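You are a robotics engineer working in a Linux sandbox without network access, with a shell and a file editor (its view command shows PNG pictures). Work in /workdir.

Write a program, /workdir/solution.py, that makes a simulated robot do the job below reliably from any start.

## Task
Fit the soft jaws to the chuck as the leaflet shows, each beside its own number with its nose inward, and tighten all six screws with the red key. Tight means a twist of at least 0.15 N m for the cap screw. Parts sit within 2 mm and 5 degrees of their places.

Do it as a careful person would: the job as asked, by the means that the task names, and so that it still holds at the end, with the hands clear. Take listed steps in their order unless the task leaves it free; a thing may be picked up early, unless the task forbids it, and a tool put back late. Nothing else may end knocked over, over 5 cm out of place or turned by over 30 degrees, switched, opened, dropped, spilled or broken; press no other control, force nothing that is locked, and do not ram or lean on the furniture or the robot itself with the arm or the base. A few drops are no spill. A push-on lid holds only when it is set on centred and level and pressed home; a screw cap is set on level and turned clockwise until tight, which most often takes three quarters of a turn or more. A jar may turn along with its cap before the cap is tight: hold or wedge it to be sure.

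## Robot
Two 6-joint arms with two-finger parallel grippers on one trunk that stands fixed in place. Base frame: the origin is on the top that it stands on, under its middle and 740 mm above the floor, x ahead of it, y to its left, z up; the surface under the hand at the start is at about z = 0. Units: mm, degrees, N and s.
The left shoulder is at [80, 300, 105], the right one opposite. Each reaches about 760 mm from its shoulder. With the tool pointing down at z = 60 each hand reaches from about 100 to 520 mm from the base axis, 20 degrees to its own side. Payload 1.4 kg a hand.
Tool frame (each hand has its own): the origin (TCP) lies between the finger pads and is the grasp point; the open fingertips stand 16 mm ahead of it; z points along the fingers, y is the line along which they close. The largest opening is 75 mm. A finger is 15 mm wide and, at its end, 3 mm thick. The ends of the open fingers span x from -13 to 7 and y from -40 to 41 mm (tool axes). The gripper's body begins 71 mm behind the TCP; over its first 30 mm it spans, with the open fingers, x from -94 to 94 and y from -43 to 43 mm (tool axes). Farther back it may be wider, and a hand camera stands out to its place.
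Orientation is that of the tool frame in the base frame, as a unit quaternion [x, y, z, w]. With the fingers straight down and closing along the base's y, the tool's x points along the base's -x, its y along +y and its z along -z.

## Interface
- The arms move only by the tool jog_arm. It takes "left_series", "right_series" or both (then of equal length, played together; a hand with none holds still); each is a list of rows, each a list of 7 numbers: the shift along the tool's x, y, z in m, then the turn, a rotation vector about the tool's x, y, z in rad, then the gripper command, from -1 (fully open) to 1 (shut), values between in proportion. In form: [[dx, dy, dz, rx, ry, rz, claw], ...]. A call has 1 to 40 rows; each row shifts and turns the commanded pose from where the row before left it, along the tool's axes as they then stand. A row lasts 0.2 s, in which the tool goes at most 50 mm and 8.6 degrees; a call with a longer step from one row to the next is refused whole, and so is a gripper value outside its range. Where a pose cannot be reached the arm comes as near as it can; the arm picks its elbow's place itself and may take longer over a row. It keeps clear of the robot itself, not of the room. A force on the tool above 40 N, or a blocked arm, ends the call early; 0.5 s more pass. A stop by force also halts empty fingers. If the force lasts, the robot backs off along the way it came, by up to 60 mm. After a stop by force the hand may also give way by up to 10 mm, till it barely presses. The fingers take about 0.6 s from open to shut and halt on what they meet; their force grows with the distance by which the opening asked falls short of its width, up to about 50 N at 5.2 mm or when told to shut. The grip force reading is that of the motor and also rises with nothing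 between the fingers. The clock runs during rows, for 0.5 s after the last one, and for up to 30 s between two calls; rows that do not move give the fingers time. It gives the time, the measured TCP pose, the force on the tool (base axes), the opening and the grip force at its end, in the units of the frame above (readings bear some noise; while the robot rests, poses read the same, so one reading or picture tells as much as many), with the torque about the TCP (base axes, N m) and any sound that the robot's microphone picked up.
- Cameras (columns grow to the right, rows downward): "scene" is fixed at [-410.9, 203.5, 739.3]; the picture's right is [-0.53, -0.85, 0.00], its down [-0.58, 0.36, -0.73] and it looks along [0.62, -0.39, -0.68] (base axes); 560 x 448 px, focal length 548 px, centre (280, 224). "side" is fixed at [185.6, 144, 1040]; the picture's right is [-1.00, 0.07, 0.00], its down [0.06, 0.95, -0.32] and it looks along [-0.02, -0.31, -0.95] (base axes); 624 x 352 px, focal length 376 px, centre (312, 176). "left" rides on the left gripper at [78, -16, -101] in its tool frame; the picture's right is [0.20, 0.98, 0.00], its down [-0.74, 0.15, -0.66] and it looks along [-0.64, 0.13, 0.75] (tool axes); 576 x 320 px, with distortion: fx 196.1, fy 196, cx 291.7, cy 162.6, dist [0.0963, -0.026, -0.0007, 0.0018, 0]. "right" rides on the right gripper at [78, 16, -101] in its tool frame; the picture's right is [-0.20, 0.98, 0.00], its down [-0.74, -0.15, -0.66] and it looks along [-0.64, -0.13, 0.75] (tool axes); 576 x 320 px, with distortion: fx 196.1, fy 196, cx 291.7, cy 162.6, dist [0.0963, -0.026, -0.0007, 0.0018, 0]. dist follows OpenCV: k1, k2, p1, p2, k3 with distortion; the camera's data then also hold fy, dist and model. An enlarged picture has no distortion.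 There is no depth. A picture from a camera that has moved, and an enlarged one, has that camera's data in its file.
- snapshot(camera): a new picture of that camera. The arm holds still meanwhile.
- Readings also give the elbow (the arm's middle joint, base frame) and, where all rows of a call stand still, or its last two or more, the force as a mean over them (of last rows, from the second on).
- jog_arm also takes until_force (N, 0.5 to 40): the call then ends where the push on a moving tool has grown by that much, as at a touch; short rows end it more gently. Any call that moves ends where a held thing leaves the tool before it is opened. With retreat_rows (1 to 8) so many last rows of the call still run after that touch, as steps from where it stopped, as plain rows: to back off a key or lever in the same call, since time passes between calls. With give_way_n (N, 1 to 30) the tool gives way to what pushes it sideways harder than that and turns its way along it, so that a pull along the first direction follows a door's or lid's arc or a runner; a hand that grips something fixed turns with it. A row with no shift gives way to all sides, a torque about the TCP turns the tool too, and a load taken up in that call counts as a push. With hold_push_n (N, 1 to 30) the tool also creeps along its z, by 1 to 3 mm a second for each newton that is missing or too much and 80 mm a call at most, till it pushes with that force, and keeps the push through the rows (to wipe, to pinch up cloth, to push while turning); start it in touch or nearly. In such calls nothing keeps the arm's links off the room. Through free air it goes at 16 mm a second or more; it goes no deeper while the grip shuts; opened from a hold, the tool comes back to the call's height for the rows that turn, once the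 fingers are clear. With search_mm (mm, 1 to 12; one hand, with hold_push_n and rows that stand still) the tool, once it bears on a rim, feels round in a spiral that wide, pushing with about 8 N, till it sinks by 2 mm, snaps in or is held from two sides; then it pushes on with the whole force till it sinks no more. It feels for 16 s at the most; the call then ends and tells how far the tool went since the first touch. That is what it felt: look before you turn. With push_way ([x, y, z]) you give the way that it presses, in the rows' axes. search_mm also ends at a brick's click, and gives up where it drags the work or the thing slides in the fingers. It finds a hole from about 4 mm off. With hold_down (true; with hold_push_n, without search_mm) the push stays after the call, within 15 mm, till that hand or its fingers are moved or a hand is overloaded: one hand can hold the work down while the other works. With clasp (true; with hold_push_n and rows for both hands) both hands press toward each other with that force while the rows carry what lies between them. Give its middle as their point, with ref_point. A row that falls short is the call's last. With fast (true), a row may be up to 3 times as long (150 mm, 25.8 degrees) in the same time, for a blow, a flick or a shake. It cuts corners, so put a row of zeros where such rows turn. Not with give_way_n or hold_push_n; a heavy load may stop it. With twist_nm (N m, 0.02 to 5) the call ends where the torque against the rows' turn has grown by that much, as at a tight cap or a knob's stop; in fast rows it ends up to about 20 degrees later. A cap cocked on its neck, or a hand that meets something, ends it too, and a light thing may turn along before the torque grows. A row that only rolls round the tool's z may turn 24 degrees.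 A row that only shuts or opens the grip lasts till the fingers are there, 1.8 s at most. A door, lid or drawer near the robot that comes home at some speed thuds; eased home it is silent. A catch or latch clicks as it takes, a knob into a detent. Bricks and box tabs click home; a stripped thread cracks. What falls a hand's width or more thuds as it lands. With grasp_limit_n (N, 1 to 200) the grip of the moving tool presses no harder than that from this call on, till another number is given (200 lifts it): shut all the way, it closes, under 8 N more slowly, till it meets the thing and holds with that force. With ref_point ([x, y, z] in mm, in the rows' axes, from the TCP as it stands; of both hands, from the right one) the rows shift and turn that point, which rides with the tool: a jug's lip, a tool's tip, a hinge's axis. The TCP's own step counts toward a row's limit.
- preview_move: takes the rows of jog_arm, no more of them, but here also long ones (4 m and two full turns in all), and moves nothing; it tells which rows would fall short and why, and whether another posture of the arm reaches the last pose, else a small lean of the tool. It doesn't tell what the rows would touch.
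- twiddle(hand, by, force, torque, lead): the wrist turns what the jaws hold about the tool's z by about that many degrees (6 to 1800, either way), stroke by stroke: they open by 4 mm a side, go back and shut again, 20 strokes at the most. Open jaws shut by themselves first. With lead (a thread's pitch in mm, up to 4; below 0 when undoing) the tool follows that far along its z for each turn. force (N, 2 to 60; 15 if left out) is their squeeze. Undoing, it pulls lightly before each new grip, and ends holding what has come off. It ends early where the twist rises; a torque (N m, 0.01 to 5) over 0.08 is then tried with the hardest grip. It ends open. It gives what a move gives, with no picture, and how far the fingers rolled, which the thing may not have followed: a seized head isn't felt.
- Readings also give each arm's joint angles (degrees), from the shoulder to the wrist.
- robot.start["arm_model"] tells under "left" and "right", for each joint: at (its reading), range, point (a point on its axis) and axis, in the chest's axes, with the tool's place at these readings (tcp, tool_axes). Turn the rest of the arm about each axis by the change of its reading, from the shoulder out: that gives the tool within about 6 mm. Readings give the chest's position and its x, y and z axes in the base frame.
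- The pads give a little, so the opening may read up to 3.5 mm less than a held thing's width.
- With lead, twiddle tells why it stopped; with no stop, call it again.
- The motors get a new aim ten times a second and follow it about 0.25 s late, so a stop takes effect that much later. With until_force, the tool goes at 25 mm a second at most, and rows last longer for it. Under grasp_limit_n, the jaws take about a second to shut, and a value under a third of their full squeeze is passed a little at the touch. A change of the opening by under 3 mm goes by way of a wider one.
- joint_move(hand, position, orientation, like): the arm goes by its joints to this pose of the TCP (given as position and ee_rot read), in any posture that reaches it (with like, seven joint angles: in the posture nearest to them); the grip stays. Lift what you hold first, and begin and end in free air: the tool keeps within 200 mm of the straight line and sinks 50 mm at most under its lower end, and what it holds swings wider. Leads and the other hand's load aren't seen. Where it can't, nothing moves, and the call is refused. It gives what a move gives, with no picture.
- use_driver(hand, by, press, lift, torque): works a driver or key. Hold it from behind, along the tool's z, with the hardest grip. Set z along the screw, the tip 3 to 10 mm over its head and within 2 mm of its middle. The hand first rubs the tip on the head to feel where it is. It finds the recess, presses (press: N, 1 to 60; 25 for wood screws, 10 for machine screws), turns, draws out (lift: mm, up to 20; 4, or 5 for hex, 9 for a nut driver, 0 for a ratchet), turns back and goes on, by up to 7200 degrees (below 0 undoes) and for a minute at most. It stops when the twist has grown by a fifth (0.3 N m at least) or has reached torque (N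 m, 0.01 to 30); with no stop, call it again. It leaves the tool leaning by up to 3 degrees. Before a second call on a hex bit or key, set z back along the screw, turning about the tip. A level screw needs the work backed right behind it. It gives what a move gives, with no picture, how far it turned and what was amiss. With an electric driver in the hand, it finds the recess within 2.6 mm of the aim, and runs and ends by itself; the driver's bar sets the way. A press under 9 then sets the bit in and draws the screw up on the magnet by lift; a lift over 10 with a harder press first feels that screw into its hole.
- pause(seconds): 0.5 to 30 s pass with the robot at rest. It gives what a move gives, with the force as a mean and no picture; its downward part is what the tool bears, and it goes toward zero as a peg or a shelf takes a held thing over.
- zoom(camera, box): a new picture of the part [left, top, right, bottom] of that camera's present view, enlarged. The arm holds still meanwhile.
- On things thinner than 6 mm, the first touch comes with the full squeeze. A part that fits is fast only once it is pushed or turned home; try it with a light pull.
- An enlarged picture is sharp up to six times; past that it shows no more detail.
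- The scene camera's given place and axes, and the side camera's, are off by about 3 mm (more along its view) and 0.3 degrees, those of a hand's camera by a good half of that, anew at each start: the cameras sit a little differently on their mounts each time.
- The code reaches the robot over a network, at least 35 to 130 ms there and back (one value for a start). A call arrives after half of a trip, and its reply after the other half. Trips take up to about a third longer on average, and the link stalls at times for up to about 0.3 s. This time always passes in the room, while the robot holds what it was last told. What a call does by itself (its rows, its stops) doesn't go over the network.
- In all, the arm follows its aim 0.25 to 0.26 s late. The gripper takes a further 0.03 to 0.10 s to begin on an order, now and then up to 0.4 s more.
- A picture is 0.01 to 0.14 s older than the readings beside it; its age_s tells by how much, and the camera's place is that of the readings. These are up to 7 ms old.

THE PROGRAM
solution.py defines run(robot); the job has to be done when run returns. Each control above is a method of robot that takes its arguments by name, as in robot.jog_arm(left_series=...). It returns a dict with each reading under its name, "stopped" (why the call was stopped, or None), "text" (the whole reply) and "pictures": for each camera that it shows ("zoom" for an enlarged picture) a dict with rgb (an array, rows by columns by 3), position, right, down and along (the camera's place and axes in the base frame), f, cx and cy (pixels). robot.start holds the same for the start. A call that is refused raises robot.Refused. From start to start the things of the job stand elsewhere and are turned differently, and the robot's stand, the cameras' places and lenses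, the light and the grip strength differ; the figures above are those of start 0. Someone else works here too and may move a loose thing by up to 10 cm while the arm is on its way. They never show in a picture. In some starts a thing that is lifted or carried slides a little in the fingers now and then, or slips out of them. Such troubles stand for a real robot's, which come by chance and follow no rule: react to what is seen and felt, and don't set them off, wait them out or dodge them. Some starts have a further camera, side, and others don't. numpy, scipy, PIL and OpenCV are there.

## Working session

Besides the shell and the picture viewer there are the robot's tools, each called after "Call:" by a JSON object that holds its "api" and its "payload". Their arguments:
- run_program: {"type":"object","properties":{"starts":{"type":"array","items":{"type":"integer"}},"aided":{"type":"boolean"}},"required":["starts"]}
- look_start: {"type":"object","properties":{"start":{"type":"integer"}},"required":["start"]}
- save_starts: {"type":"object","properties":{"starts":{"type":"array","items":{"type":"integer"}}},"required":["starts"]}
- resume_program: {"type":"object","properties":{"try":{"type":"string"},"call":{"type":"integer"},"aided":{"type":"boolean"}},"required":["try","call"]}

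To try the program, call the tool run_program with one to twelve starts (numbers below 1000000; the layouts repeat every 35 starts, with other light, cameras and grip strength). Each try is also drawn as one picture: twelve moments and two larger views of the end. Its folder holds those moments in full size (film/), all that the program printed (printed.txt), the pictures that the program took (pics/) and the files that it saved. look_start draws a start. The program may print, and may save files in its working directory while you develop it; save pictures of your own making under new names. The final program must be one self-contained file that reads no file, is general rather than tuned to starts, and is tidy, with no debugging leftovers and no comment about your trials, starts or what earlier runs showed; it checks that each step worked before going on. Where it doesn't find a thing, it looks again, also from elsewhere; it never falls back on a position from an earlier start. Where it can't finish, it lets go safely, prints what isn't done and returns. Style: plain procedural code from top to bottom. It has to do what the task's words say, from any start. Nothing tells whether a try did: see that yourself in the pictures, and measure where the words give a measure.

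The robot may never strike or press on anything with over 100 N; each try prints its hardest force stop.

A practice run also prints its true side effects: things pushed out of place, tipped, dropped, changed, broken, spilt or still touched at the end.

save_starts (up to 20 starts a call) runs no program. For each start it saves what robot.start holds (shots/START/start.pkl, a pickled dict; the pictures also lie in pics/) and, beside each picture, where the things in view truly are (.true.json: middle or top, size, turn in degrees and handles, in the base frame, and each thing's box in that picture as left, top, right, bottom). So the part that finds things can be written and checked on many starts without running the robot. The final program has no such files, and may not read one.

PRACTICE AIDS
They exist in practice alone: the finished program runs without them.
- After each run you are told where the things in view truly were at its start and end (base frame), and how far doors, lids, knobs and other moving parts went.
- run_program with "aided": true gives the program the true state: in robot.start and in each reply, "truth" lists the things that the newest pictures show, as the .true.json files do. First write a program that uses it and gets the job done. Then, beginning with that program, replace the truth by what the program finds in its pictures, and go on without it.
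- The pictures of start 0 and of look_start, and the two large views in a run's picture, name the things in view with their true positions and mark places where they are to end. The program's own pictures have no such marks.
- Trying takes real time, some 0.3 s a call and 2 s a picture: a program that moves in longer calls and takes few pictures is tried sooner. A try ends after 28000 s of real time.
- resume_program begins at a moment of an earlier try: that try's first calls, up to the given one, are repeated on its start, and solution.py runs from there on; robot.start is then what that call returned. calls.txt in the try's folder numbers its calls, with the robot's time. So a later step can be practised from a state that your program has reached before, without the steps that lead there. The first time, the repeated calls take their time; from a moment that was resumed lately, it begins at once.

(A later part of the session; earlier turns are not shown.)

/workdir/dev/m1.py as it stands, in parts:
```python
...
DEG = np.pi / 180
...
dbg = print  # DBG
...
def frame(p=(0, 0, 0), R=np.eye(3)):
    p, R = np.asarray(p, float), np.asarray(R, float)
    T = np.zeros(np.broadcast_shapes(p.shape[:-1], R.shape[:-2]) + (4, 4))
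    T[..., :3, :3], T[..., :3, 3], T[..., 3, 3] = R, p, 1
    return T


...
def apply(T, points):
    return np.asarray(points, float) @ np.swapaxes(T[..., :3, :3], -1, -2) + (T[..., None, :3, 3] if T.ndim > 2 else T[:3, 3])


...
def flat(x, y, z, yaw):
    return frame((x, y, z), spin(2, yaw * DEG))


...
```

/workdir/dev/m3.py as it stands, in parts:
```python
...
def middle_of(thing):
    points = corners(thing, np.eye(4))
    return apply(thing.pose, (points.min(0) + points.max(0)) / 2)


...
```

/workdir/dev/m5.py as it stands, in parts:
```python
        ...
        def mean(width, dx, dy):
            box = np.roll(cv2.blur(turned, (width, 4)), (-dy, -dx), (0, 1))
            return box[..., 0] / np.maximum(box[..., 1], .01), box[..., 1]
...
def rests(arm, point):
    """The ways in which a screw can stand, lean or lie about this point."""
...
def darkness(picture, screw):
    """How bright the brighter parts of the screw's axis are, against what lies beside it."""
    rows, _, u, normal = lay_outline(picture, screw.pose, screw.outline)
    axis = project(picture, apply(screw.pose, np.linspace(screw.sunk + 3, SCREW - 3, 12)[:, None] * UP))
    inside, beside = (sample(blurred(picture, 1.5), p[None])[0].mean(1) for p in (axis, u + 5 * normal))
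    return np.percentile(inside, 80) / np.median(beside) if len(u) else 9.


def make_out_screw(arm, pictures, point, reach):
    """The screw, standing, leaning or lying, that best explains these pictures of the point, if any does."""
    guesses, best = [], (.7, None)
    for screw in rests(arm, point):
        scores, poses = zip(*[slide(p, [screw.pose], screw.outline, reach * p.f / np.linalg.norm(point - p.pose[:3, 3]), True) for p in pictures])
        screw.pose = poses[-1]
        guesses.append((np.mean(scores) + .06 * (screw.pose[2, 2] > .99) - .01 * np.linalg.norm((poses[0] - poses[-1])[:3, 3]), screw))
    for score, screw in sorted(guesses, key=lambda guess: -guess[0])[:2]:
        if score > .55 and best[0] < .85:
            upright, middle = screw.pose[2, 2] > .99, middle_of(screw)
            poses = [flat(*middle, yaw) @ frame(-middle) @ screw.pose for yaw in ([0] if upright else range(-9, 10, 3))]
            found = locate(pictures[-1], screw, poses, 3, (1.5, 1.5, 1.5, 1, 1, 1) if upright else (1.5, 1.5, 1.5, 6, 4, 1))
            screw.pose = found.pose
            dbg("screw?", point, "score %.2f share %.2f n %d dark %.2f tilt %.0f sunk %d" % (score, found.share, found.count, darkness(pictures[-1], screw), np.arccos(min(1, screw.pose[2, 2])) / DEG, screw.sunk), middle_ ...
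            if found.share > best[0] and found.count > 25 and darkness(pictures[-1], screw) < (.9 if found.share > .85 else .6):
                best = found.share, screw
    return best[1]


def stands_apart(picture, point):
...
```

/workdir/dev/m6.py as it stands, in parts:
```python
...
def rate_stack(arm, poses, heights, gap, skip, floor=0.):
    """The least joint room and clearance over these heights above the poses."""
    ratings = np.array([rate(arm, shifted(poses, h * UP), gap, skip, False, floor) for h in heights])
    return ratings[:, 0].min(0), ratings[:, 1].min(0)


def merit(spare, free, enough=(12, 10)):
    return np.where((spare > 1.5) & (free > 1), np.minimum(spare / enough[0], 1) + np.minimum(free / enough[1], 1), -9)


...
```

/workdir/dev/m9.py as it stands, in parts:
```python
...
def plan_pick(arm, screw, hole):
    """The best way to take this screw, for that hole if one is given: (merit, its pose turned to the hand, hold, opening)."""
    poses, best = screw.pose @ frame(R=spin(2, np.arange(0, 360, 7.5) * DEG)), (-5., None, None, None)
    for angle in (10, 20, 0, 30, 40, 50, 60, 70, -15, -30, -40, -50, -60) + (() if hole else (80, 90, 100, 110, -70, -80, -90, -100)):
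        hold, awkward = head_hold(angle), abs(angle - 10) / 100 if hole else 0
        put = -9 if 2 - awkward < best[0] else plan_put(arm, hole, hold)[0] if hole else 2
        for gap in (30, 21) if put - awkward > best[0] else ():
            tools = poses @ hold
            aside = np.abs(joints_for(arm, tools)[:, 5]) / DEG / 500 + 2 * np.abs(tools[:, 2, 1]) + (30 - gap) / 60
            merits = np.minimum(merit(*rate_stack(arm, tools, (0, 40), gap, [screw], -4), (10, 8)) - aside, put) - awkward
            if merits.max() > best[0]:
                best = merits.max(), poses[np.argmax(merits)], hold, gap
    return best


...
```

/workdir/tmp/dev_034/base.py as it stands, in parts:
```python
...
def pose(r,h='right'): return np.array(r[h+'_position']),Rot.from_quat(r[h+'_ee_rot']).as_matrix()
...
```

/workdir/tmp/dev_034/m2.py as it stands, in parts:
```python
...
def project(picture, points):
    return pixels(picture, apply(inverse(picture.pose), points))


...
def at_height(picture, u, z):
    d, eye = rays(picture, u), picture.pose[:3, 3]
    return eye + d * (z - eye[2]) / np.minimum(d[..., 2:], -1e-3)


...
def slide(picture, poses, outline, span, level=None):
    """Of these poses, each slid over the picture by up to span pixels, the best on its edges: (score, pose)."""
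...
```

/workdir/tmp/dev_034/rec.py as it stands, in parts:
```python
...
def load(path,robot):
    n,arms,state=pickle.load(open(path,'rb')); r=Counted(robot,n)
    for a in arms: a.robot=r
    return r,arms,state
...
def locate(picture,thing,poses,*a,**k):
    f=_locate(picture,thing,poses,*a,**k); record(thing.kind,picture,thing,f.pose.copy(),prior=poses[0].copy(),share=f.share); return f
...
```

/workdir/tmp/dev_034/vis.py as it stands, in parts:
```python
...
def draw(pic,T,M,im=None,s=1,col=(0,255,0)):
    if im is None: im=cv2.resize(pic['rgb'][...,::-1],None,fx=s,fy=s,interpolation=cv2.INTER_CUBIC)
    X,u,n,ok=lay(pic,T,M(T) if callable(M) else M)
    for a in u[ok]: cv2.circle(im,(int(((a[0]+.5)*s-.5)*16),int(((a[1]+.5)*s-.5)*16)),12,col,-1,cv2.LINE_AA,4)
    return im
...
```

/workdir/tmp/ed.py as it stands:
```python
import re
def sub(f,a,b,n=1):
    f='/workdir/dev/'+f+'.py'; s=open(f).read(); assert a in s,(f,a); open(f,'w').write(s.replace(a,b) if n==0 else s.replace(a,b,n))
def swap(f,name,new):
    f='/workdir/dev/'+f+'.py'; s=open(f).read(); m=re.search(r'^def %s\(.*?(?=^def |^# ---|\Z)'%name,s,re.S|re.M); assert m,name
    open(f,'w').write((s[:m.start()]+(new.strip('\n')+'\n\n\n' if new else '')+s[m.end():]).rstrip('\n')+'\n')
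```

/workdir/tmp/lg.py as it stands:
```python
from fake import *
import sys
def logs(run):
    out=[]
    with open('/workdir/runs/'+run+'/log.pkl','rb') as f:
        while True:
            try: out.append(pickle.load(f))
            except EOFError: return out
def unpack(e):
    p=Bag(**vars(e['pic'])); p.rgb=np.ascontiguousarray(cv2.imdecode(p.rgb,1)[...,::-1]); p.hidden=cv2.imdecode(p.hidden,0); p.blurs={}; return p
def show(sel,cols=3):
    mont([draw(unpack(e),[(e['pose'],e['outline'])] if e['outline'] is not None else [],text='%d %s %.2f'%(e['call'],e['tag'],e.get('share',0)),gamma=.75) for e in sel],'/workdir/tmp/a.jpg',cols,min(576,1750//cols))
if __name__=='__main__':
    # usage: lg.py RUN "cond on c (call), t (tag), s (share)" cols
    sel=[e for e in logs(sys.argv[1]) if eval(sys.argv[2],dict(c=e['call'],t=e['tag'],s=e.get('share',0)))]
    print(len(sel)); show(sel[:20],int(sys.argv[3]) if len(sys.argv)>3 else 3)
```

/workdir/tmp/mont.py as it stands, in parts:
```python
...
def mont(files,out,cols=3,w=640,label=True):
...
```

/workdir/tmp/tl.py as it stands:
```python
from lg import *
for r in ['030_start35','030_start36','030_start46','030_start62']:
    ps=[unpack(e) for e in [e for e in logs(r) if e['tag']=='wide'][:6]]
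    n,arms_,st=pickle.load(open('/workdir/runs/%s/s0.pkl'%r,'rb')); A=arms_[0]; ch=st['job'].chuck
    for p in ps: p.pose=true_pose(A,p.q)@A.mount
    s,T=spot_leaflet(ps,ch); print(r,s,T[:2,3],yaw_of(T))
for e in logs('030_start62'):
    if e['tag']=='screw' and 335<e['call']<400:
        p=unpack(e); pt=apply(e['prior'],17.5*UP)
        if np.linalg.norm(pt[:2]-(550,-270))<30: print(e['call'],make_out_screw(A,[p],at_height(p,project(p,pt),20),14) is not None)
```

```bash
cd /workdir/tmp; cat > tl2.py <<'EOF'
from lg import *
import m5
n,arms_,st=pickle.load(open('/workdir/runs/030_start62/s0.pkl','rb')); A=arms_[0]
ims=[]; _l=m5.locate
def loc(p,th,*a,**k):
    f=_l(p,th,*a,**k); ims.append(draw(p,[(f.pose,th.outline)],text='%.2f'%f.share,gamma=.5)); return f
m5.locate=loc
for e in logs('030_start62'):
    if e['tag']=='screw' and e['call'] in (340,342,388):
        p=unpack(e); pt=apply(e['prior'],17.5*UP); m5.make_out_screw(A,[p],at_height(p,project(p,pt),20),14)
mont(ims,'/workdir/tmp/a.jpg',2,576)
EOF
python tl2.py >/dev/null
```

```text
(no output)
```

View /workdir/tmp/a.jpg

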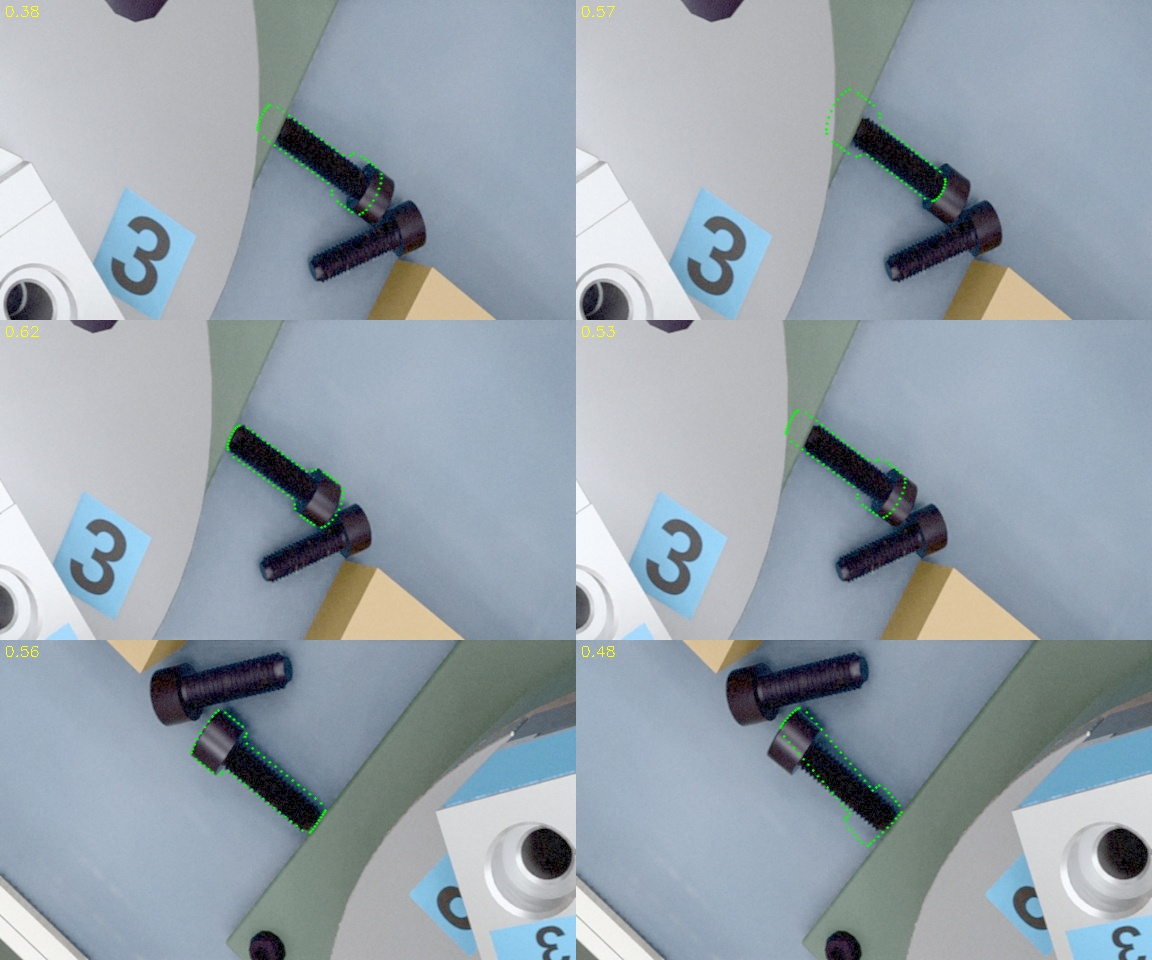

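```bash
cd /workdir/tmp; cat > tl3.py <<'EOF'
from lg import *
import m5,sys,time
truth={'030_start62':[(442,-365),(555,-276),(438,-477),(549,-254),(598,-349),(656,-351)]}
m5.dbg=lambda *a:None
n,arms_,st=pickle.load(open('/workdir/runs/030_start62/s0.pkl','rb')); A=arms_[0]
E=[e for e in logs('030_start62') if e['tag']=='screw' and e['call']<480]
_l=m5.locate; rec=[]
def loc(p,th,*a,**k):
    f=_l(p,th,*a,**k); rec.append(f.share); return f
m5.locate=loc
for name,fn in (('lin',lambda v:v),('log12',lambda v:30*np.log(12.+v)),('log25',lambda v:40*np.log(25.+v)),('clip',lambda v:np.minimum(v,.55*np.median(v))*1.)):
    res={}; t0=time.time()
    for e in E:
        p=unpack(e); pt=apply(e['prior'],17.5*UP); d=np.linalg.norm(np.array(truth['030_start62'])-pt[:2],axis=1); k=d.argmin() if d.min()<14 else -1
        if k<0 and e['call']%3: continue
        p.rgb=fn(p.rgb.astype('f4')); rec.clear()
        m5.make_out_screw(A,[p],at_height(p,project(p,pt),20),14); res.setdefault(k,[]).append(max(rec,default=0))
    print(name,round(time.time()-t0))
    for k in sorted(res): print('  ',k,np.sort(res[k])[::-1][:14])
EOF
python tl3.py
```

```text
lin 34
   -1 [0.76 0.67 0.64 0.62 0.6  0.6  0.56 0.56 0.55 0.48 0.48 0.48 0.48 0.47]
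   0 [1.   0.98 0.98 0.96 0.96 0.96 0.95 0.93]
   1 [0.97 0.9  0.88 0.86 0.86 0.8  0.78 0.74 0.74 0.72 0.72 0.68 0.44 0.31]
   2 [0.97 0.96 0.96 0.93 0.93 0.91 0.91 0.9  0.88]
   3 [0.62 0.62 0.57 0.56 0.48 0.42 0.42 0.41 0.39 0.36 0.35 0.34 0.33]
   4 [0.98]
   5 [0.97 0.95 0.95 0.88 0.43]
log12 32
   -1 [0.76 0.71 0.67 0.57 0.43 0.38 0.33 0.33 0.3  0.   0.   0.   0.   0.  ]
   0 [0.98 0.98 0.96 0.96 0.95 0.93 0.93 0.91]
   1 [0.95 0.88 0.86 0.69 0.68 0.68 0.66 0.65 0.63 0.62 0.37 0.36 0.33 0.  ]
   2 [0.96 0.95 0.93 0.91 0.91 0.9  0.88 0.88 0.83]
   3 [0.73 0.7  0.68 0.64 0.61 0.5  0.47 0.38 0.38 0.38 0.   0.   0.  ]
   4 [0.98]
   5 [0.8  0.8  0.79 0.75 0.  ]
log25 32
   -1 [0.74 0.67 0.67 0.6  0.54 0.5  0.45 0.39 0.38 0.3  0.25 0.   0.   0.  ]
   0 [1.   0.96 0.96 0.96 0.95 0.95 0.93 0.91]
   1 [0.95 0.88 0.86 0.86 0.68 0.68 0.67 0.67 0.67 0.65 0.65 0.32 0.31 0.  ]
   2 [0.98 0.95 0.93 0.91 0.91 0.9  0.9  0.9  0.85]
   3 [0.82 0.7  0.68 0.62 0.58 0.41 0.4  0.38 0.35 0.32 0.   0.   0.  ]
   4 [1.]
   5 [0.85 0.8  0.79 0.76 0.  ]
clip 31
   -1 [0.74 0.67 0.67 0.56 0.35 0.33 0.29 0.   0.   0.   0.   0.   0.   0.  ]
   0 [0.95 0.95 0.91 0.89 0.89 0.88 0.88 0.79]
   1 [0.95 0.9  0.86 0.86 0.71 0.7  0.7  0.67 0.67 0.65 0.62 0.32 0.   0.  ]
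   2 [0.88 0.87 0.86 0.82 0.81 0.78 0.78 0.76 0.63]
   3 [0.95 0.73 0.7  0.65 0.48 0.47 0.43 0.38 0.33 0.32 0.   0.   0.  ]
   4 [0.8]
   5 [0.81 0.81 0.8  0.6  0.  ]
```

```bash
cd /workdir/tmp; cat > tl2.py <<'EOF'
from lg import *
import m5
m5.dbg=lambda *a:None
n,arms_,st=pickle.load(open('/workdir/runs/030_start62/s0.pkl','rb')); A=arms_[0]
ims=[]; _l=m5.locate; rec=[]
def loc(p,th,*a,**k):
    f=_l(p,th,*a,**k); rec.append((f.share,f.pose.copy(),th.outline)); return f
m5.locate=loc
for e in logs('030_start62'):
    pt=apply(e['prior'],17.5*UP) if e['tag']=='screw' else None
    if e['tag']=='screw' and e['call']<480 and np.linalg.norm(pt[:2]-(552,-265))<24:
        p=unpack(e); raw=p.rgb; p.rgb=40*np.log(25+raw.astype('f4')); rec.clear(); m5.make_out_screw(A,[p],at_height(p,project(p,pt),20),14); p.rgb=raw
        r=max(rec,key=lambda r:r[0]) if rec else (0,e['pose'],e['outline'])
        u=project(p,pt).astype(int); im=draw(p,[r[1:]],gamma=.6); im=cv2.getRectSubPix(im,(220,200),tuple(u.astype(float))); cv2.putText(im,'%d %.2f'%(e['call'],r[0]),(4,16),0,.5,(0,255,255)); ims.append(im)
mont(ims[:24],'/workdir/tmp/a.jpg',6,290)
EOF
python tl2.py >/dev/null
```

```text
(no output)
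```

View /workdir/tmp/a.jpg

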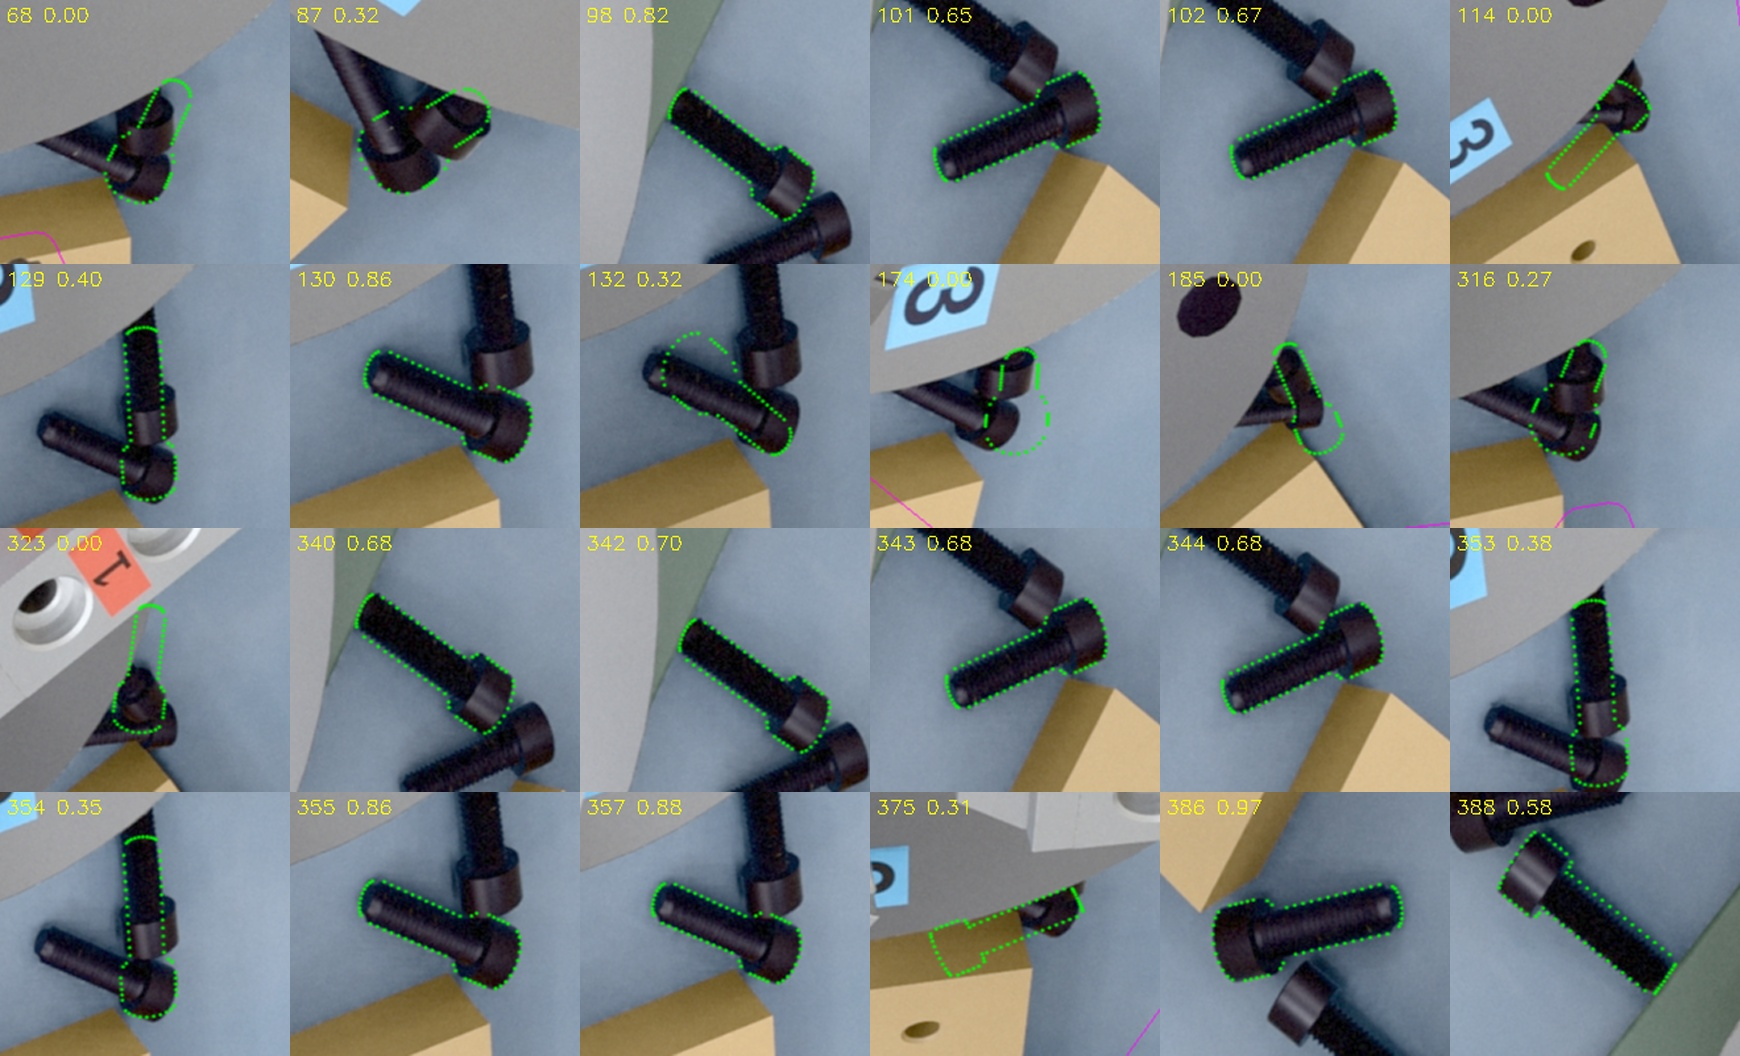

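```bash
cd /workdir/tmp; cat > e5.py <<'EOF'
from ed import *
swap('m5','make_out_screw','''def make_out_screw(arm, pictures, point, reach):
    """The screw, standing, leaning or lying, that best explains these pictures of the point, if any does."""
    lifted = [Bag(**{**vars(p), "rgb": 40 * np.log(25 + p.rgb.astype("f4")), "blurs": {}}) for p in pictures]
    best, screws = (.55, None), rests(arm, point)
    for upright, views in ((True, pictures), (False, lifted)):
        guesses = []
        for screw in [s for s in screws if (s.pose[2, 2] > .99) == upright and best[0] < .85]:
            scores, poses = zip(*[slide(p, [screw.pose], screw.outline, reach * p.f / np.linalg.norm(point - p.pose[:3, 3]), True) for p in views])
            screw.pose = poses[-1]
            guesses.append((np.mean(scores) - .015 * np.linalg.norm((poses[0] - poses[-1])[:3, 3]), screw))
        for score, screw in [guess for guess in sorted(guesses, key=lambda guess: -guess[0]) if guess[0] > .5][:1 if upright else 2]:
            middle = middle_of(screw)
            poses = [flat(*middle, yaw) @ frame(-middle) @ screw.pose for yaw in ([0] if upright else range(-9, 10, 3))]
            found = locate(views[-1], screw, poses, 3, (1.5, 1.5, 1.5, 1, 1, 1) if upright else (1, 1, 1, 6, 4, 1))
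            screw.pose = found.pose
            dbg("screw?", point, "score %.2f share %.2f n %d dark %.2f tilt %.0f sunk %d" % (score, found.share, found.count, darkness(pictures[-1], screw), np.arccos(min(1, screw.pose[2, 2])) / DEG, screw.sunk), middle_of(screw))
            if found.share > best[0] and found.count > 25 and darkness(pictures[-1], screw) < 2 * found.share - .85:
                best = found.share, screw
    return best[1]''')
sub('m9','''            merits = np.minimum(merit(*rate_stack(arm, tools, (0, 40), gap, [screw], -4), (10, 8)) - aside, put) - awkward''','''            merits = np.minimum(merit(*rate_stack(arm, tools, (0, 40), gap, [screw], -4), (10, 8)) - aside, put) - awkward''')
EOF
python e5.py; sed -i 's/p.rgb=cv2.imencode(.\.jpg.,pic.rgb\[...,::-1\]/p.rgb=cv2.imencode(".jpg",(pic.rgb if pic.rgb.dtype=="u1" else np.clip(np.exp(pic.rgb\/40)-24.5,0,255).astype("u1"))[...,::-1]/' ../dev/rec.py; grep -n "def pack" -A2 ../dev/rec.py | cut -c1-200; python tl.py | tail -12 | cut -c1-150
```

```text
25:def pack(pic):
26-    p=copy.copy(pic); p.blurs={}; p.rgb=cv2.imencode(".jpg",(pic.rgb if pic.rgb.dtype=="u1" else np.clip(np.exp(pic.rgb/40)-24.5,0,255).astype("u1"))[...,::-1],[1,96,cv2.IMWRITE_JPEG_SAMPLING_FACTO
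27-def record(tag,pic,thing,pose,**more): LOG.append(dict(tag=tag,pic=pack(pic),outline=thing.outline if thing else None,pose=pose,call=NOW[0],**more))
screw? [ 544.58 -283.36   20.  ] score 0.67 share 0.30 n 16 dark 0.38 tilt 0 sunk 0 [ 535.76 -282.71   17.23]
screw? [ 544.58 -283.36   20.  ] score 0.68 share 0.95 n 55 dark 0.32 tilt 87 sunk 0 [ 555.35 -277.37    4.15]
screw? [ 544.58 -283.36   20.  ] score 0.68 share 0.95 n 55 dark 0.32 tilt 87 sunk 0 [ 555.35 -277.37    4.16]
389 True
screw? [ 543.87 -251.96   20.  ] score 0.71 share 0.48 n 27 dark 0.10 tilt 2 sunk 0 [ 546.23 -252.66   17.47]
screw? [ 543.87 -251.96   20.  ] score 0.70 share 0.38 n 22 dark 0.27 tilt 85 sunk 0 [ 556.01 -261.39    5.5 ]
screw? [ 543.87 -251.96   20.  ] score 0.56 share 0.45 n 25 dark 0.07 tilt 84 sunk 0 [ 557.61 -258.88    5.53]
398 False
screw? [ 545.66 -267.02   20.  ] score 0.72 share 0.33 n 18 dark 0.09 tilt 1 sunk 0 [ 546.12 -252.15   17.75]
screw? [ 545.66 -267.02   20.  ] score 0.78 share 0.63 n 38 dark 0.10 tilt 88 sunk 0 [ 555.53 -276.17    4.27]
screw? [ 545.66 -267.02   20.  ] score 0.70 share 0.39 n 24 dark 0.28 tilt 36 sunk 0 [ 549.85 -257.45   16.33]
399 True
```

Call:
{"api": "run_program", "payload": {"starts": [35,36,46,62]}}

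```text
start 35: the program ran to its end; ended at 951 s after 601 calls; force stops 0; side effects: none; picture: runs/035_start35/film.png
truly, at the start (base frame, mm): soft jaw middle [39.0, -126.0, 15.0], turned -144.0 degrees; soft jaw middle [42.0, 139.0, 15.0], turned -179.0 degrees; soft jaw middle [192.0, 49.0, 15.0], turned -83.0 degrees; cap screw middle [251.0, -306.0, 18.0], turned 11.0 degrees; cap screw middle [414.0, -322.0, 24.0], turned 45.0 degrees; cap screw middle [418.0, -374.0, 18.0], turned 105.0 degrees; cap screw middle [435.0, -181.0, 18.0], turned -167.0 degrees; cap screw middle [497.0, -248.0, 18.0], turned 69.0 degrees; cap screw middle [548.0, -228.0, 18.0], turned 71.0 degrees; chuck leaflet middle [458.0, 91.0, 133.0], turned -54.0 degrees; g clamp middle [163.0, 488.0, 13.0], turned -60.0 degrees
truly, at the end (base frame, mm): soft jaw middle [312.0, -112.0, 77.0], turned 45.0 degrees; soft jaw middle [30.0, 87.0, 15.0], turned -167.0 degrees; soft jaw middle [291.0, -190.0, 77.0], turned -75.0 degrees; cap screw middle [251.0, -306.0, 18.0], turned 11.0 degrees; cap screw middle [414.0, -322.0, 24.0], turned 45.0 degrees; cap screw middle [418.0, -374.0, 18.0], turned 105.0 degrees; cap screw middle [435.0, -181.0, 18.0], turned -167.0 degrees; cap screw middle [497.0, -248.0, 18.0], turned 69.0 degrees; cap screw middle [548.0, -228.0, 18.0], turned 71.0 degrees; g clamp middle [163.0, 488.0, 13.0], turned -60.0 degrees
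ws 106.2 of 215.5
lookout right [ 331.34 -150.09  195.  ] 37 spot_jaws 53.1 of 127.5
jaw? 1 [ 594.15 -412.68   22.  ] 0.45 0.22 22 [ 589.79 -403.39    4.86] 144
jaw? 1 [ 421.11 -370.09   22.  ] 0.46 0.22 28 [ 424.41 -375.08  -12.37] 39
jaw? 1 [ 480.23 -308.72   22.  ] 0.37 0.19 19 [ 471.56 -305.14    3.93] 143
lookout right [126.47 -69.39 195.  ] -80 spot_jaws 41.2 of 89.0
jaw? 1 [239.18 195.09  22.  ] 0.26 0.2 20 [243.66 187.39   1.4 ] -103
lookout right [333.72 -36.41 195.  ] -2 spot_jaws 18.8 of 53.3
lookout right [ 208.8  -217.79  195.  ] 33 spot_jaws 15.7 of 42.8
jaw? 1 [ 395.02 -226.41   22.  ] 0.45 0.21 20 [ 377.25 -225.97    6.97] 158
lookout right [ 392.61 -116.23  195.  ] -2 spot_jaws 10.0 of 30.4
jaw? 1 [ 465.7  -329.74   22.  ] 0.39 0.3 14 [ 459.46 -317.1    -0.41] -135
jaw? 1 [ 594.25 -422.9    22.  ] 0.35 0.2 19 [ 597.19 -421.16   -8.46] -141
jaw? 1 [ 450.9  -272.22   22.  ] 0.3 0.15 14 [ 462.8  -263.53    0.86] -113
lookout right [220.03 -34.5  195.  ] -41 spot_jaws 8.2 of 24.8
jaw? 1 [14.53 72.16 22.  ] 0.67 0.38 48 [-2.72 93.81 -1.21] 14
lookout right [ 107.09 -136.65  195.  ] -2 spot_jaws 4.9 of 19.6
jaw? 1 [ 391.47 -220.53   22.  ] 0.37 0.21 30 [ 382.23 -225.82   -1.01] -38
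jaw? 1 [ 442.57 -272.77   22.  ] 0.3 0.16 16 [ 442.75 -270.1    -8.39] -94
lookout right [ 290.61 -366.47  195.  ] 75 spot_jaws 6.6 of 16.7
jaw? 1 [ 347.7  -305.48   22.  ] 0.34 0.16 9 [ 364.27 -313.3     0.81] -36
jaw? 1 [ 424.14 -380.04   22.  ] 0.34 0.24 26 [ 421.83 -375.41   -5.65] 57
jaw? 1 [ 446.5  -356.89   22.  ] 0.44 0.2 15 [ 435.   -356.64   -1.88] -146
lookout left [211.77 114.08 195.  ] 78 spot_jaws 72.6 of 113.9
lookout left [ 98.48  63.11 195.  ] 37 spot_jaws 28.0 of 50.2
jaw? 1 [24.08 91.1  22.  ] 0.56 0.43 54 [20.35 75.14 -0.51] 11
lookout left [158.48  81.14 195.  ] -78 spot_jaws 13.8 of 27.0
jaw? 1 [ 426.46 -263.1    22.  ] 0.37 0.24 30 [ 400.35 -253.63   -7.16] 73
lookout left [ 98.48  63.11 195.  ] 78 spot_jaws 8.8 of 15.2
jaw? 1 [-159.08  349.53   22.  ] 0.24 0.0 0 [-186.15  356.13    3.82] -60
lookout left [ 35.86  61.22 195.  ] -37 spot_jaws 3.9 of 9.2
jaw? 1 [16.28 92.47 22.  ] 0.53 0.34 35 [15.42 78.11  4.85] 10
jaw? 1 [ 5.61 90.78 22.  ] 0.57 0.34 36 [15.35 77.44  5.25] 10
lookout left [109.71  -5.99 195.  ] 39 spot_jaws 1.9 of 6.6
jaw? 1 [ 382.13 -321.46   22.  ] 0.52 0.23 23 [ 413.22 -376.58    0.81] 118
lookout left [158.48  81.14 195.  ] -37 spot_jaws 1.8 of 5.6
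TROUBLE a jaw isn't found
== step 13 at 988 s cpu 51 CHECKPOINT s13 call 601

start 36: the program ran to its end; ended at 247 s after 171 calls; force stops 0; side effects: none; picture: runs/035_start36/film.png
truly, at the start (base frame, mm): soft jaw middle [199.0, -69.0, 15.0], turned 177.0 degrees; soft jaw middle [184.0, 120.0, 15.0], turned 107.0 degrees; soft jaw middle [295.0, 20.0, 15.0], turned 133.0 degrees; cap screw middle [439.0, -322.0, 16.0], turned -16.0 degrees; cap screw middle [370.0, -396.0, 18.0], turned -167.0 degrees; cap screw middle [433.0, -461.0, 18.0], turned 34.0 degrees; cap screw middle [426.0, -242.0, 18.0], turned -93.0 degrees; cap screw middle [520.0, -286.0, 24.0], turned 45.0 degrees; cap screw middle [646.0, -213.0, 18.0], turned -124.0 degrees; chuck leaflet middle [512.0, 200.0, 133.0], turned -40.0 degrees; t-handle hex key middle [651.0, -368.0, 65.0], turned -45.0 degrees; g clamp middle [233.0, 488.0, 13.0], turned -60.0 degrees
truly, at the end (base frame, mm): soft jaw middle [199.0, -69.0, 15.0], turned 177.0 degrees; soft jaw middle [305.0, -133.0, 77.0], turned 165.0 degrees; soft jaw middle [362.0, -190.0, 77.0], turned -75.0 degrees; cap screw middle [439.0, -322.0, 16.0], turned -16.0 degrees; cap screw middle [370.0, -396.0, 18.0], turned -167.0 degrees; cap screw middle [433.0, -461.0, 18.0], turned 34.0 degrees; cap screw middle [426.0, -242.0, 18.0], turned -93.0 degrees; cap screw middle [646.0, -213.0, 18.0], turned -124.0 degrees; g clamp middle [233.0, 488.0, 13.0], turned -60.0 degrees
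2
jaw merits [0, 1] [-9.    1.92] [-9.  2.]
jaw hover 0.9 104 [-1.86 -0.12 -0.35 -0.13  0.32  0.68]
grasp jaw 25.9 52.6
in hand 0.92 76 [ 0.41  0.58 -0.38  0.21  0.59  0.06] [0.21 0.21 0.19 0.4  0.15 0.23] gap 25.9
in hand 0.84 70 [-0.   -0.03 -0.09 -0.04  0.08 -0.06] [0.21 0.2  0.19 0.39 0.16 0.21] gap 25.9
chuck 1.0 127 [ 0.17  0.82  0.06  0.49 -0.01  0.13]
   down [ 0.01  0.23 -0.59 -0.2  -0.56  0.  ]
   rubbed [-0.44  0.72 -0.51 -0.26 -0.34  0.34]
seated 0.83 0.99 [-0.32  0.33 -0.18 -0.14 -0.12 -0.24]
== step 3 at 223 s cpu 10 CHECKPOINT s3 call 133
jaw merits [0] [-9.] [-9.]
lookout left [234.3  135.02 195.  ] 0 <lambda> 5.0 of 5.0
left sight 0.8571428571428571 108 [-13.84   2.5   -2.34   0.75   0.2   -1.81]
cal 0.94 119 [ 6.02 -2.68  3.32] [-52.71   7.68 104.31  49.17  36.6   46.34]
cal 0.89 112 [ 0.51  4.5  -0.12] [-47.02  30.45  77.82  83.71  50.42  96.9 ]
cal 0.98 82 [-0.09 -2.66  2.69] [-87.45  23.12  81.8   76.13  -9.32  90.16]
cal 0.97 88 [ 2.1   0.47 -0.47] [-54.59  31.31  70.15  77.8   15.76 -41.93]
cal 0.9 108 [-1.6   0.32 -0.84] [ -94.99   27.59   81.84   81.64  -49.66 -101.14]
cal 0.88 132 [-1.17  0.13 -0.56] [-68.06 -20.95 140.5   10.25   2.83  -5.2 ]
calibrated 7 [ 0.   -0.32 -0.28 -1.35  0.04 -1.93] [0.   0.13 0.11 0.27 0.39 0.  ] [ 1.53 -0.95  1.    0.11  0.16  0.02] [194.64 -70.95   0.  ] -2.670615274609497
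TROUBLE a jaw is out of reach
== step 4 at 278 s cpu 12 CHECKPOINT s4 call 151
jaw merits [0] [-9.] [-9.]
TROUBLE a jaw is out of reach
== step 5 at 281 s cpu 12 CHECKPOINT s5 call 153
jaw merits [0] [-9.] [-9.]
TROUBLE a jaw is out of reach
== step 6 at 283 s cpu 12 CHECKPOINT s6 call 155
jaw merits [0] [-9.] [-9.]
TROUBLE a jaw is out of reach
== step 7 at 285 s cpu 12 CHECKPOINT s7 call 157
jaw merits [0] [-9.] [-9.]
TROUBLE a jaw is out of reach
== step 8 at 288 s cpu 12 CHECKPOINT s8 call 159
jaw merits [0] [-9.] [-9.]
TROUBLE a jaw is out of reach
== step 9 at 290 s cpu 12 CHECKPOINT s9 call 161
jaw merits [0] [-9.] [-9.]
TROUBLE a jaw is out of reach
== step 10 at 293 s cpu 12 CHECKPOINT s10 call 163
jaw merits [0] [-9.] [-9.]
TROUBLE a jaw is out of reach
== step 11 at 296 s cpu 12 CHECKPOINT s11 call 165
jaw merits [0] [-9.] [-9.]
TROUBLE a jaw is out of reach
== step 12 at 299 s cpu 12 CHECKPOINT s12 call 167
jaw merits [0] [-9.] [-9.]
TROUBLE a jaw is out of reach
== step 13 at 302 s cpu 12 CHECKPOINT s13 call 169
jaw merits [0] [-9.] [-9.]
TROUBLE a jaw is out of reach
== step 14 at 305 s cpu 12 CHECKPOINT s14 call 171

start 46: the program ran to its end; ended at 2782 s after 1351 calls; force stops 0; side effects: ch key is still touched; picture: runs/035_start46/film.png
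truly, at the start (base frame, mm): soft jaw middle [92.0, 101.0, 15.0], turned 137.0 degrees; soft jaw middle [-73.0, 142.0, 15.0], turned -127.0 degrees; soft jaw middle [106.0, -39.0, 15.0], turned 31.0 degrees; cap screw middle [238.0, -201.0, 24.0], turned 102.0 degrees; cap screw middle [267.0, -266.0, 18.0], turned 113.0 degrees; cap screw middle [333.0, -386.0, 18.0], turned 1.0 degrees; cap screw middle [382.0, -219.0, 24.0], turned 45.0 degrees; cap screw middle [414.0, -251.0, 24.0], turned 45.0 degrees; cap screw middle [445.0, -283.0, 24.0], turned 45.0 degrees; t-handle hex key middle [544.0, -332.0, 65.0], turned -45.0 degrees; chuck leaflet middle [431.0, 55.0, 133.0], turned -41.0 degrees; g clamp middle [127.0, 523.0, 13.0], turned -60.0 degrees
truly, at the end (base frame, mm): soft jaw middle [277.0, -77.0, 77.0], turned 45.0 degrees; soft jaw middle [199.0, -98.0, 77.0], turned 165.0 degrees; soft jaw middle [256.0, -155.0, 77.0], turned -75.0 degrees; cap screw middle [262.0, -175.0, 81.0], turned 98.0 degrees; cap screw middle [274.0, -80.0, 76.0], turned 143.0 degrees; cap screw middle [255.0, -150.0, 81.0], turned 39.0 degrees; cap screw middle [292.0, -62.0, 76.0], turned 52.0 degrees; cap screw middle [178.0, -92.0, 80.0], turned -169.0 degrees; t-handle hex key middle [178.0, -95.0, 168.0], turned 24.0 degrees; g clamp middle [127.0, 523.0, 13.0], turned -60.0 degrees; chuck leaflet middle [431.0, 55.0, 133.0], turned -41.0 degrees
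2 3.27 0.01] -66
   entry 1 -2 [ 1.18 -0.3  -4.07] 0
   stroke 240 [-0.79 -0.42  3.2 ] 6.1 0 0.01 None
   entry 0 0 [-1.78  0.98 -1.3 ] -1
   entry 0 0 [-2.35  0.94 -0.24] -66
   entry 1 2 [-1.15  2.35 -0.31] -66
   entry 1 -2 [-1.93 -1.9  -0.58] -66
   entry 2 0 [-0.45  0.42 -0.51] -66
TROUBLE the key doesn't find a screw's socket
== step 23 at 2851 s cpu 63 CHECKPOINT s23 call 1227
in hand 0.89 81 [-5.1   1.44 -1.77  0.52  1.85 -0.2 ] [0.63 0.14 0.19 0.13 0.44 0.3 ] gap 17.2
   feel 0 [2.38 0.64 4.56]
   feel 1 [2.99 2.08 4.56]
   feel 2 [ 2.52 -1.66 -0.94]
   feel 3 [ 2.7  -1.04 -2.04]
   feel 4 [-1.01  1.27  4.48]
   feel 5 [ 2.52 -3.22 -2.36]
   feel 6 [5.55 4.04 4.5 ]
   feel 7 [-1.78 -2.3   4.8 ]
   feel 8 [ 2.37 -3.48 -4.85]
   deeper -11.539975822446948
key down [ 3.64 -5.14  1.49]
key hover 0.0 55.0 0.9666666666666667 87 [-1.66  0.63  0.69 -0.76 -2.65 -0.07] [1.36 0.18 0.33 0.11 0.28 0.18]
grasp key 17.2 54.4
in hand 0.91 79 [ 3.59 -0.81 -2.19 -1.   -0.39 -0.26] [0.67 0.14 0.21 0.14 0.52 0.33] gap 17.2
in hand 0.88 80 [ 4.2   0.04 -0.13  0.11 -0.18 -0.04] [0.75 0.15 0.21 0.14 0.45 0.32] gap 17.2
strokes 30.0 -30.0 touch [-1.52 -2.42 -2.88]
   entry 0 0 [ 2.25 -0.91 -2.82] 0
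      hold [-9.3  2.8  3.3] 10.3
   entry 0 2.5 [1.41 1.6  2.17] -66
   entry 0 -2.5 [-3.86 -9.31 -5.01] -1
   entry 3.5 0 [-0.61  8.16 -4.82] 0
   entry -3.5 0 [-4.83  1.94 -3.82] -33
      hold [-1.9  0.7 -0.3] 2.1
   stroke 299 [-3.94 -2.51  0.9 ] 3.8 1 0.04 None
   entry 0 0 [-0.57 -2.11 -3.96] 0
   stroke 358 [-3.64 -2.68  0.98] 3.9 1 0.07 None
   entry 0 0 [-0.17 -1.2  -3.84] 0
   stroke 418 [-1.94 -1.82  1.02] 3.9 1 0.04 None
   entry 0 0 [-1.73 -0.97 -0.6 ] 0
   entry 0 0 [-1.81 -0.67  0.35] -66
   entry 1 2 [ 1.57  1.08 -3.41] -66
   stroke 418 [-0.21 -1.87  0.9 ] 3.8 0 -0.01 None
   entry 0 0 [ 0.31 -1.17 -4.09] 0
   stroke 478 [-0.28 -1.12  1.48] 4.4 1 0.04 None
   entry 0 0 [-0.85 -1.09 -0.69] 0
   entry 0 0 [-0.03 -0.39 -4.54] -66
   stroke 478 [ 0.62 -1.42  1.09] 4.0 0 -0.07 None
   entry 0 0 [ 0.91 -0.27 -3.45] 0
   stroke 537 [ 0.66 -0.47  1.6 ] 4.5 0 0.06 None
   entry 0 0 [ 0.23 -1.55 -0.97] -1
   entry 0 0 [-0.14 -0.22 -4.33] -66
   stroke 537 [ 1.42 -1.15  1.11] 4.0 0 -0.05 None
   entry 0 0 [-1.11 -0.44 -1.18] 0
   entry 0 0 [-2.62 -1.29 -0.27] -66
   entry 1 2 [-0.88  1.49  0.04] -66
   entry 1 -2 [-0.89 -2.85 -0.44] -66
   entry 2 0 [-0.57 -0.53 -0.35] -66
TROUBLE the key doesn't find a screw's socket
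== step 24 at 3084 s cpu 64 CHECKPOINT s24 call 1351

start 62: the program ran to its end; ended at 536 s after 407 calls; force stops 0; side effects: none; picture: runs/035_start62/film.png
truly, at the start (base frame, mm): soft jaw middle [165.0, -8.0, 15.0], turned 93.0 degrees; soft jaw middle [301.0, 149.0, 15.0], turned 46.0 degrees; soft jaw middle [294.0, -63.0, 15.0], turned -35.0 degrees; cap screw middle [434.0, -373.0, 18.0], turned 12.0 degrees; cap screw middle [547.0, -284.0, 5.0], turned -107.0 degrees; cap screw middle [430.0, -486.0, 18.0], turned 115.0 degrees; cap screw middle [541.0, -262.0, 5.0], turned -158.0 degrees; cap screw middle [590.0, -357.0, 24.0], turned 45.0 degrees; cap screw middle [648.0, -359.0, 18.0], turned -97.0 degrees; g clamp middle [304.0, 417.0, 13.0], turned -60.0 degrees; chuck leaflet middle [618.0, -69.0, 133.0], turned -45.0 degrees
truly, at the end (base frame, mm): soft jaw middle [454.0, -183.0, 77.0], turned 45.0 degrees; soft jaw middle [376.0, -203.0, 77.0], turned 165.0 degrees; soft jaw middle [427.0, -239.0, 76.0], turned -75.0 degrees; cap screw middle [432.0, -258.0, 83.0], turned -21.0 degrees; cap screw middle [547.0, -284.0, 5.0], turned -107.0 degrees; cap screw middle [428.0, -279.0, 80.0], turned 69.0 degrees; cap screw middle [541.0, -262.0, 5.0], turned -158.0 degrees; cap screw middle [380.0, -205.0, 81.0], turned 39.0 degrees; cap screw middle [355.0, -198.0, 81.0], turned -139.0 degrees; g clamp middle [304.0, 417.0, 13.0], turned -60.0 degrees; chuck leaflet middle [618.0, -69.0, 133.0], turned -45.0 degrees; duct tape middle [-14.0, 750.0, 24.0], turned -45.0 degrees; t-handle hex key middle [721.0, -438.0, 65.0], turned -45.0 degrees
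[-0.    1.58  2.96] [-0.29  0.01 -0.4 ]
   peck 4 [-1.56  0.15 -0.29] [-1.2   0.36  3.3 ] [-0.81  0.25 -0.16]
   peck 5 [ 1.44  0.32 -0.31] [1.42 1.22 3.92] [ 0.67 -0.7  -2.17]
   peck 6 [ 1.57  0.52 -0.4 ] [1.09 0.95 2.6 ] [ 1.23  2.   -0.16]
   peck 7 [ 2.25  0.13 -0.4 ] [2.89 0.28 3.03] [ 1.25 -1.1  -3.33]
   deeper -7.634949009132939
   peck 8 [ 2.41  0.19 -0.48] [3.86 1.51 1.85] [ 1.48 -0.96 -4.86]
   deeper -8.224072454960464
   release [  3.84  -1.76 -16.53]
   in hole 0.88 [ 0.59 -0.02  0.42 -0.12 -1.07  0.12] 1.0 20 [13.03 -0.39  1.11] 0.08804137
== step 7 at 657 s cpu 24 CHECKPOINT s7 call 371
pick 1.6 [ 655.91 -349.23   -1.  ] [ -9.51  55.31  48.15  44.38 -21.49 -32.71] angle 40 30
screw? [ 655.63 -349.08   16.5 ] score 0.59 share 0.69 n 40 dark 0.48 tilt 0 sunk 0 [ 656.69 -351.28   15.71]
screw? [ 655.63 -349.08   16.5 ] score 0.54 share 0.31 n 16 dark 0.95 tilt 35 sunk 0 [ 665.29 -352.69   16.38]
at grasp [-3.16 -0.99 -3.39  0.19 -0.23 -0.26]
grasp screw 12.2 50.5
in hand 0.74 31 [ 1.56  2.36 -0.17  2.6  -2.32 -0.  ] [0.33 0.09 0.19 0.41 0.94 1.  ] gap 12.2
in hand 0.57 24 [-0.02 -0.03 -0.84  0.25  0.35  0.  ] [0.54 0.13 0.21 0.43 1.38 1.  ] gap 12.2
jaw 1.94 0.89 66 [-0.63  1.01  0.44  0.02 -0.79  0.29] yaw 4
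   peck 0 [-0.2   0.08  0.02] [-1.36 -0.38  3.13] [-1.07 -0.32 -1.21]
   peck 1 [ 0.81 -0.11 -0.69] [1.39 0.22 2.16] [-0.2  -0.41 -5.5 ]
   deeper -10.789467258805729
   release [ -0.73   0.93 -18.45]
   in hole 0.91 [ 0.59  0.63  0.55 -0.35 -2.96  0.14] 0.75 15 [-12.93  -0.33   1.75] 0.27066836
== step 8 at 730 s cpu 27 CHECKPOINT s8 call 407
TROUBLE a screw is out of reach
== step 9 at 730 s cpu 27 CHECKPOINT s9 call 407
TROUBLE a screw is out of reach
== step 10 at 731 s cpu 28 CHECKPOINT s10 call 407
TROUBLE a screw is out of reach
== step 11 at 732 s cpu 29 CHECKPOINT s11 call 407
TROUBLE a screw is out of reach
== step 12 at 733 s cpu 29 CHECKPOINT s12 call 407
TROUBLE a screw is out of reach
== step 13 at 733 s cpu 30 CHECKPOINT s13 call 407
TROUBLE a screw is out of reach
== step 14 at 733 s cpu 30 CHECKPOINT s14 call 407
TROUBLE a screw is out of reach
== step 15 at 734 s cpu 31 CHECKPOINT s15 call 407
TROUBLE a screw is out of reach
== step 16 at 734 s cpu 31 CHECKPOINT s16 call 407
TROUBLE a screw is out of reach
== step 17 at 735 s cpu 31 CHECKPOINT s17 call 407
TROUBLE a screw is out of reach
== step 18 at 735 s cpu 32 CHECKPOINT s18 call 407
TROUBLE a screw is out of reach
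== step 19 at 736 s cpu 32 CHECKPOINT s19 call 407
```

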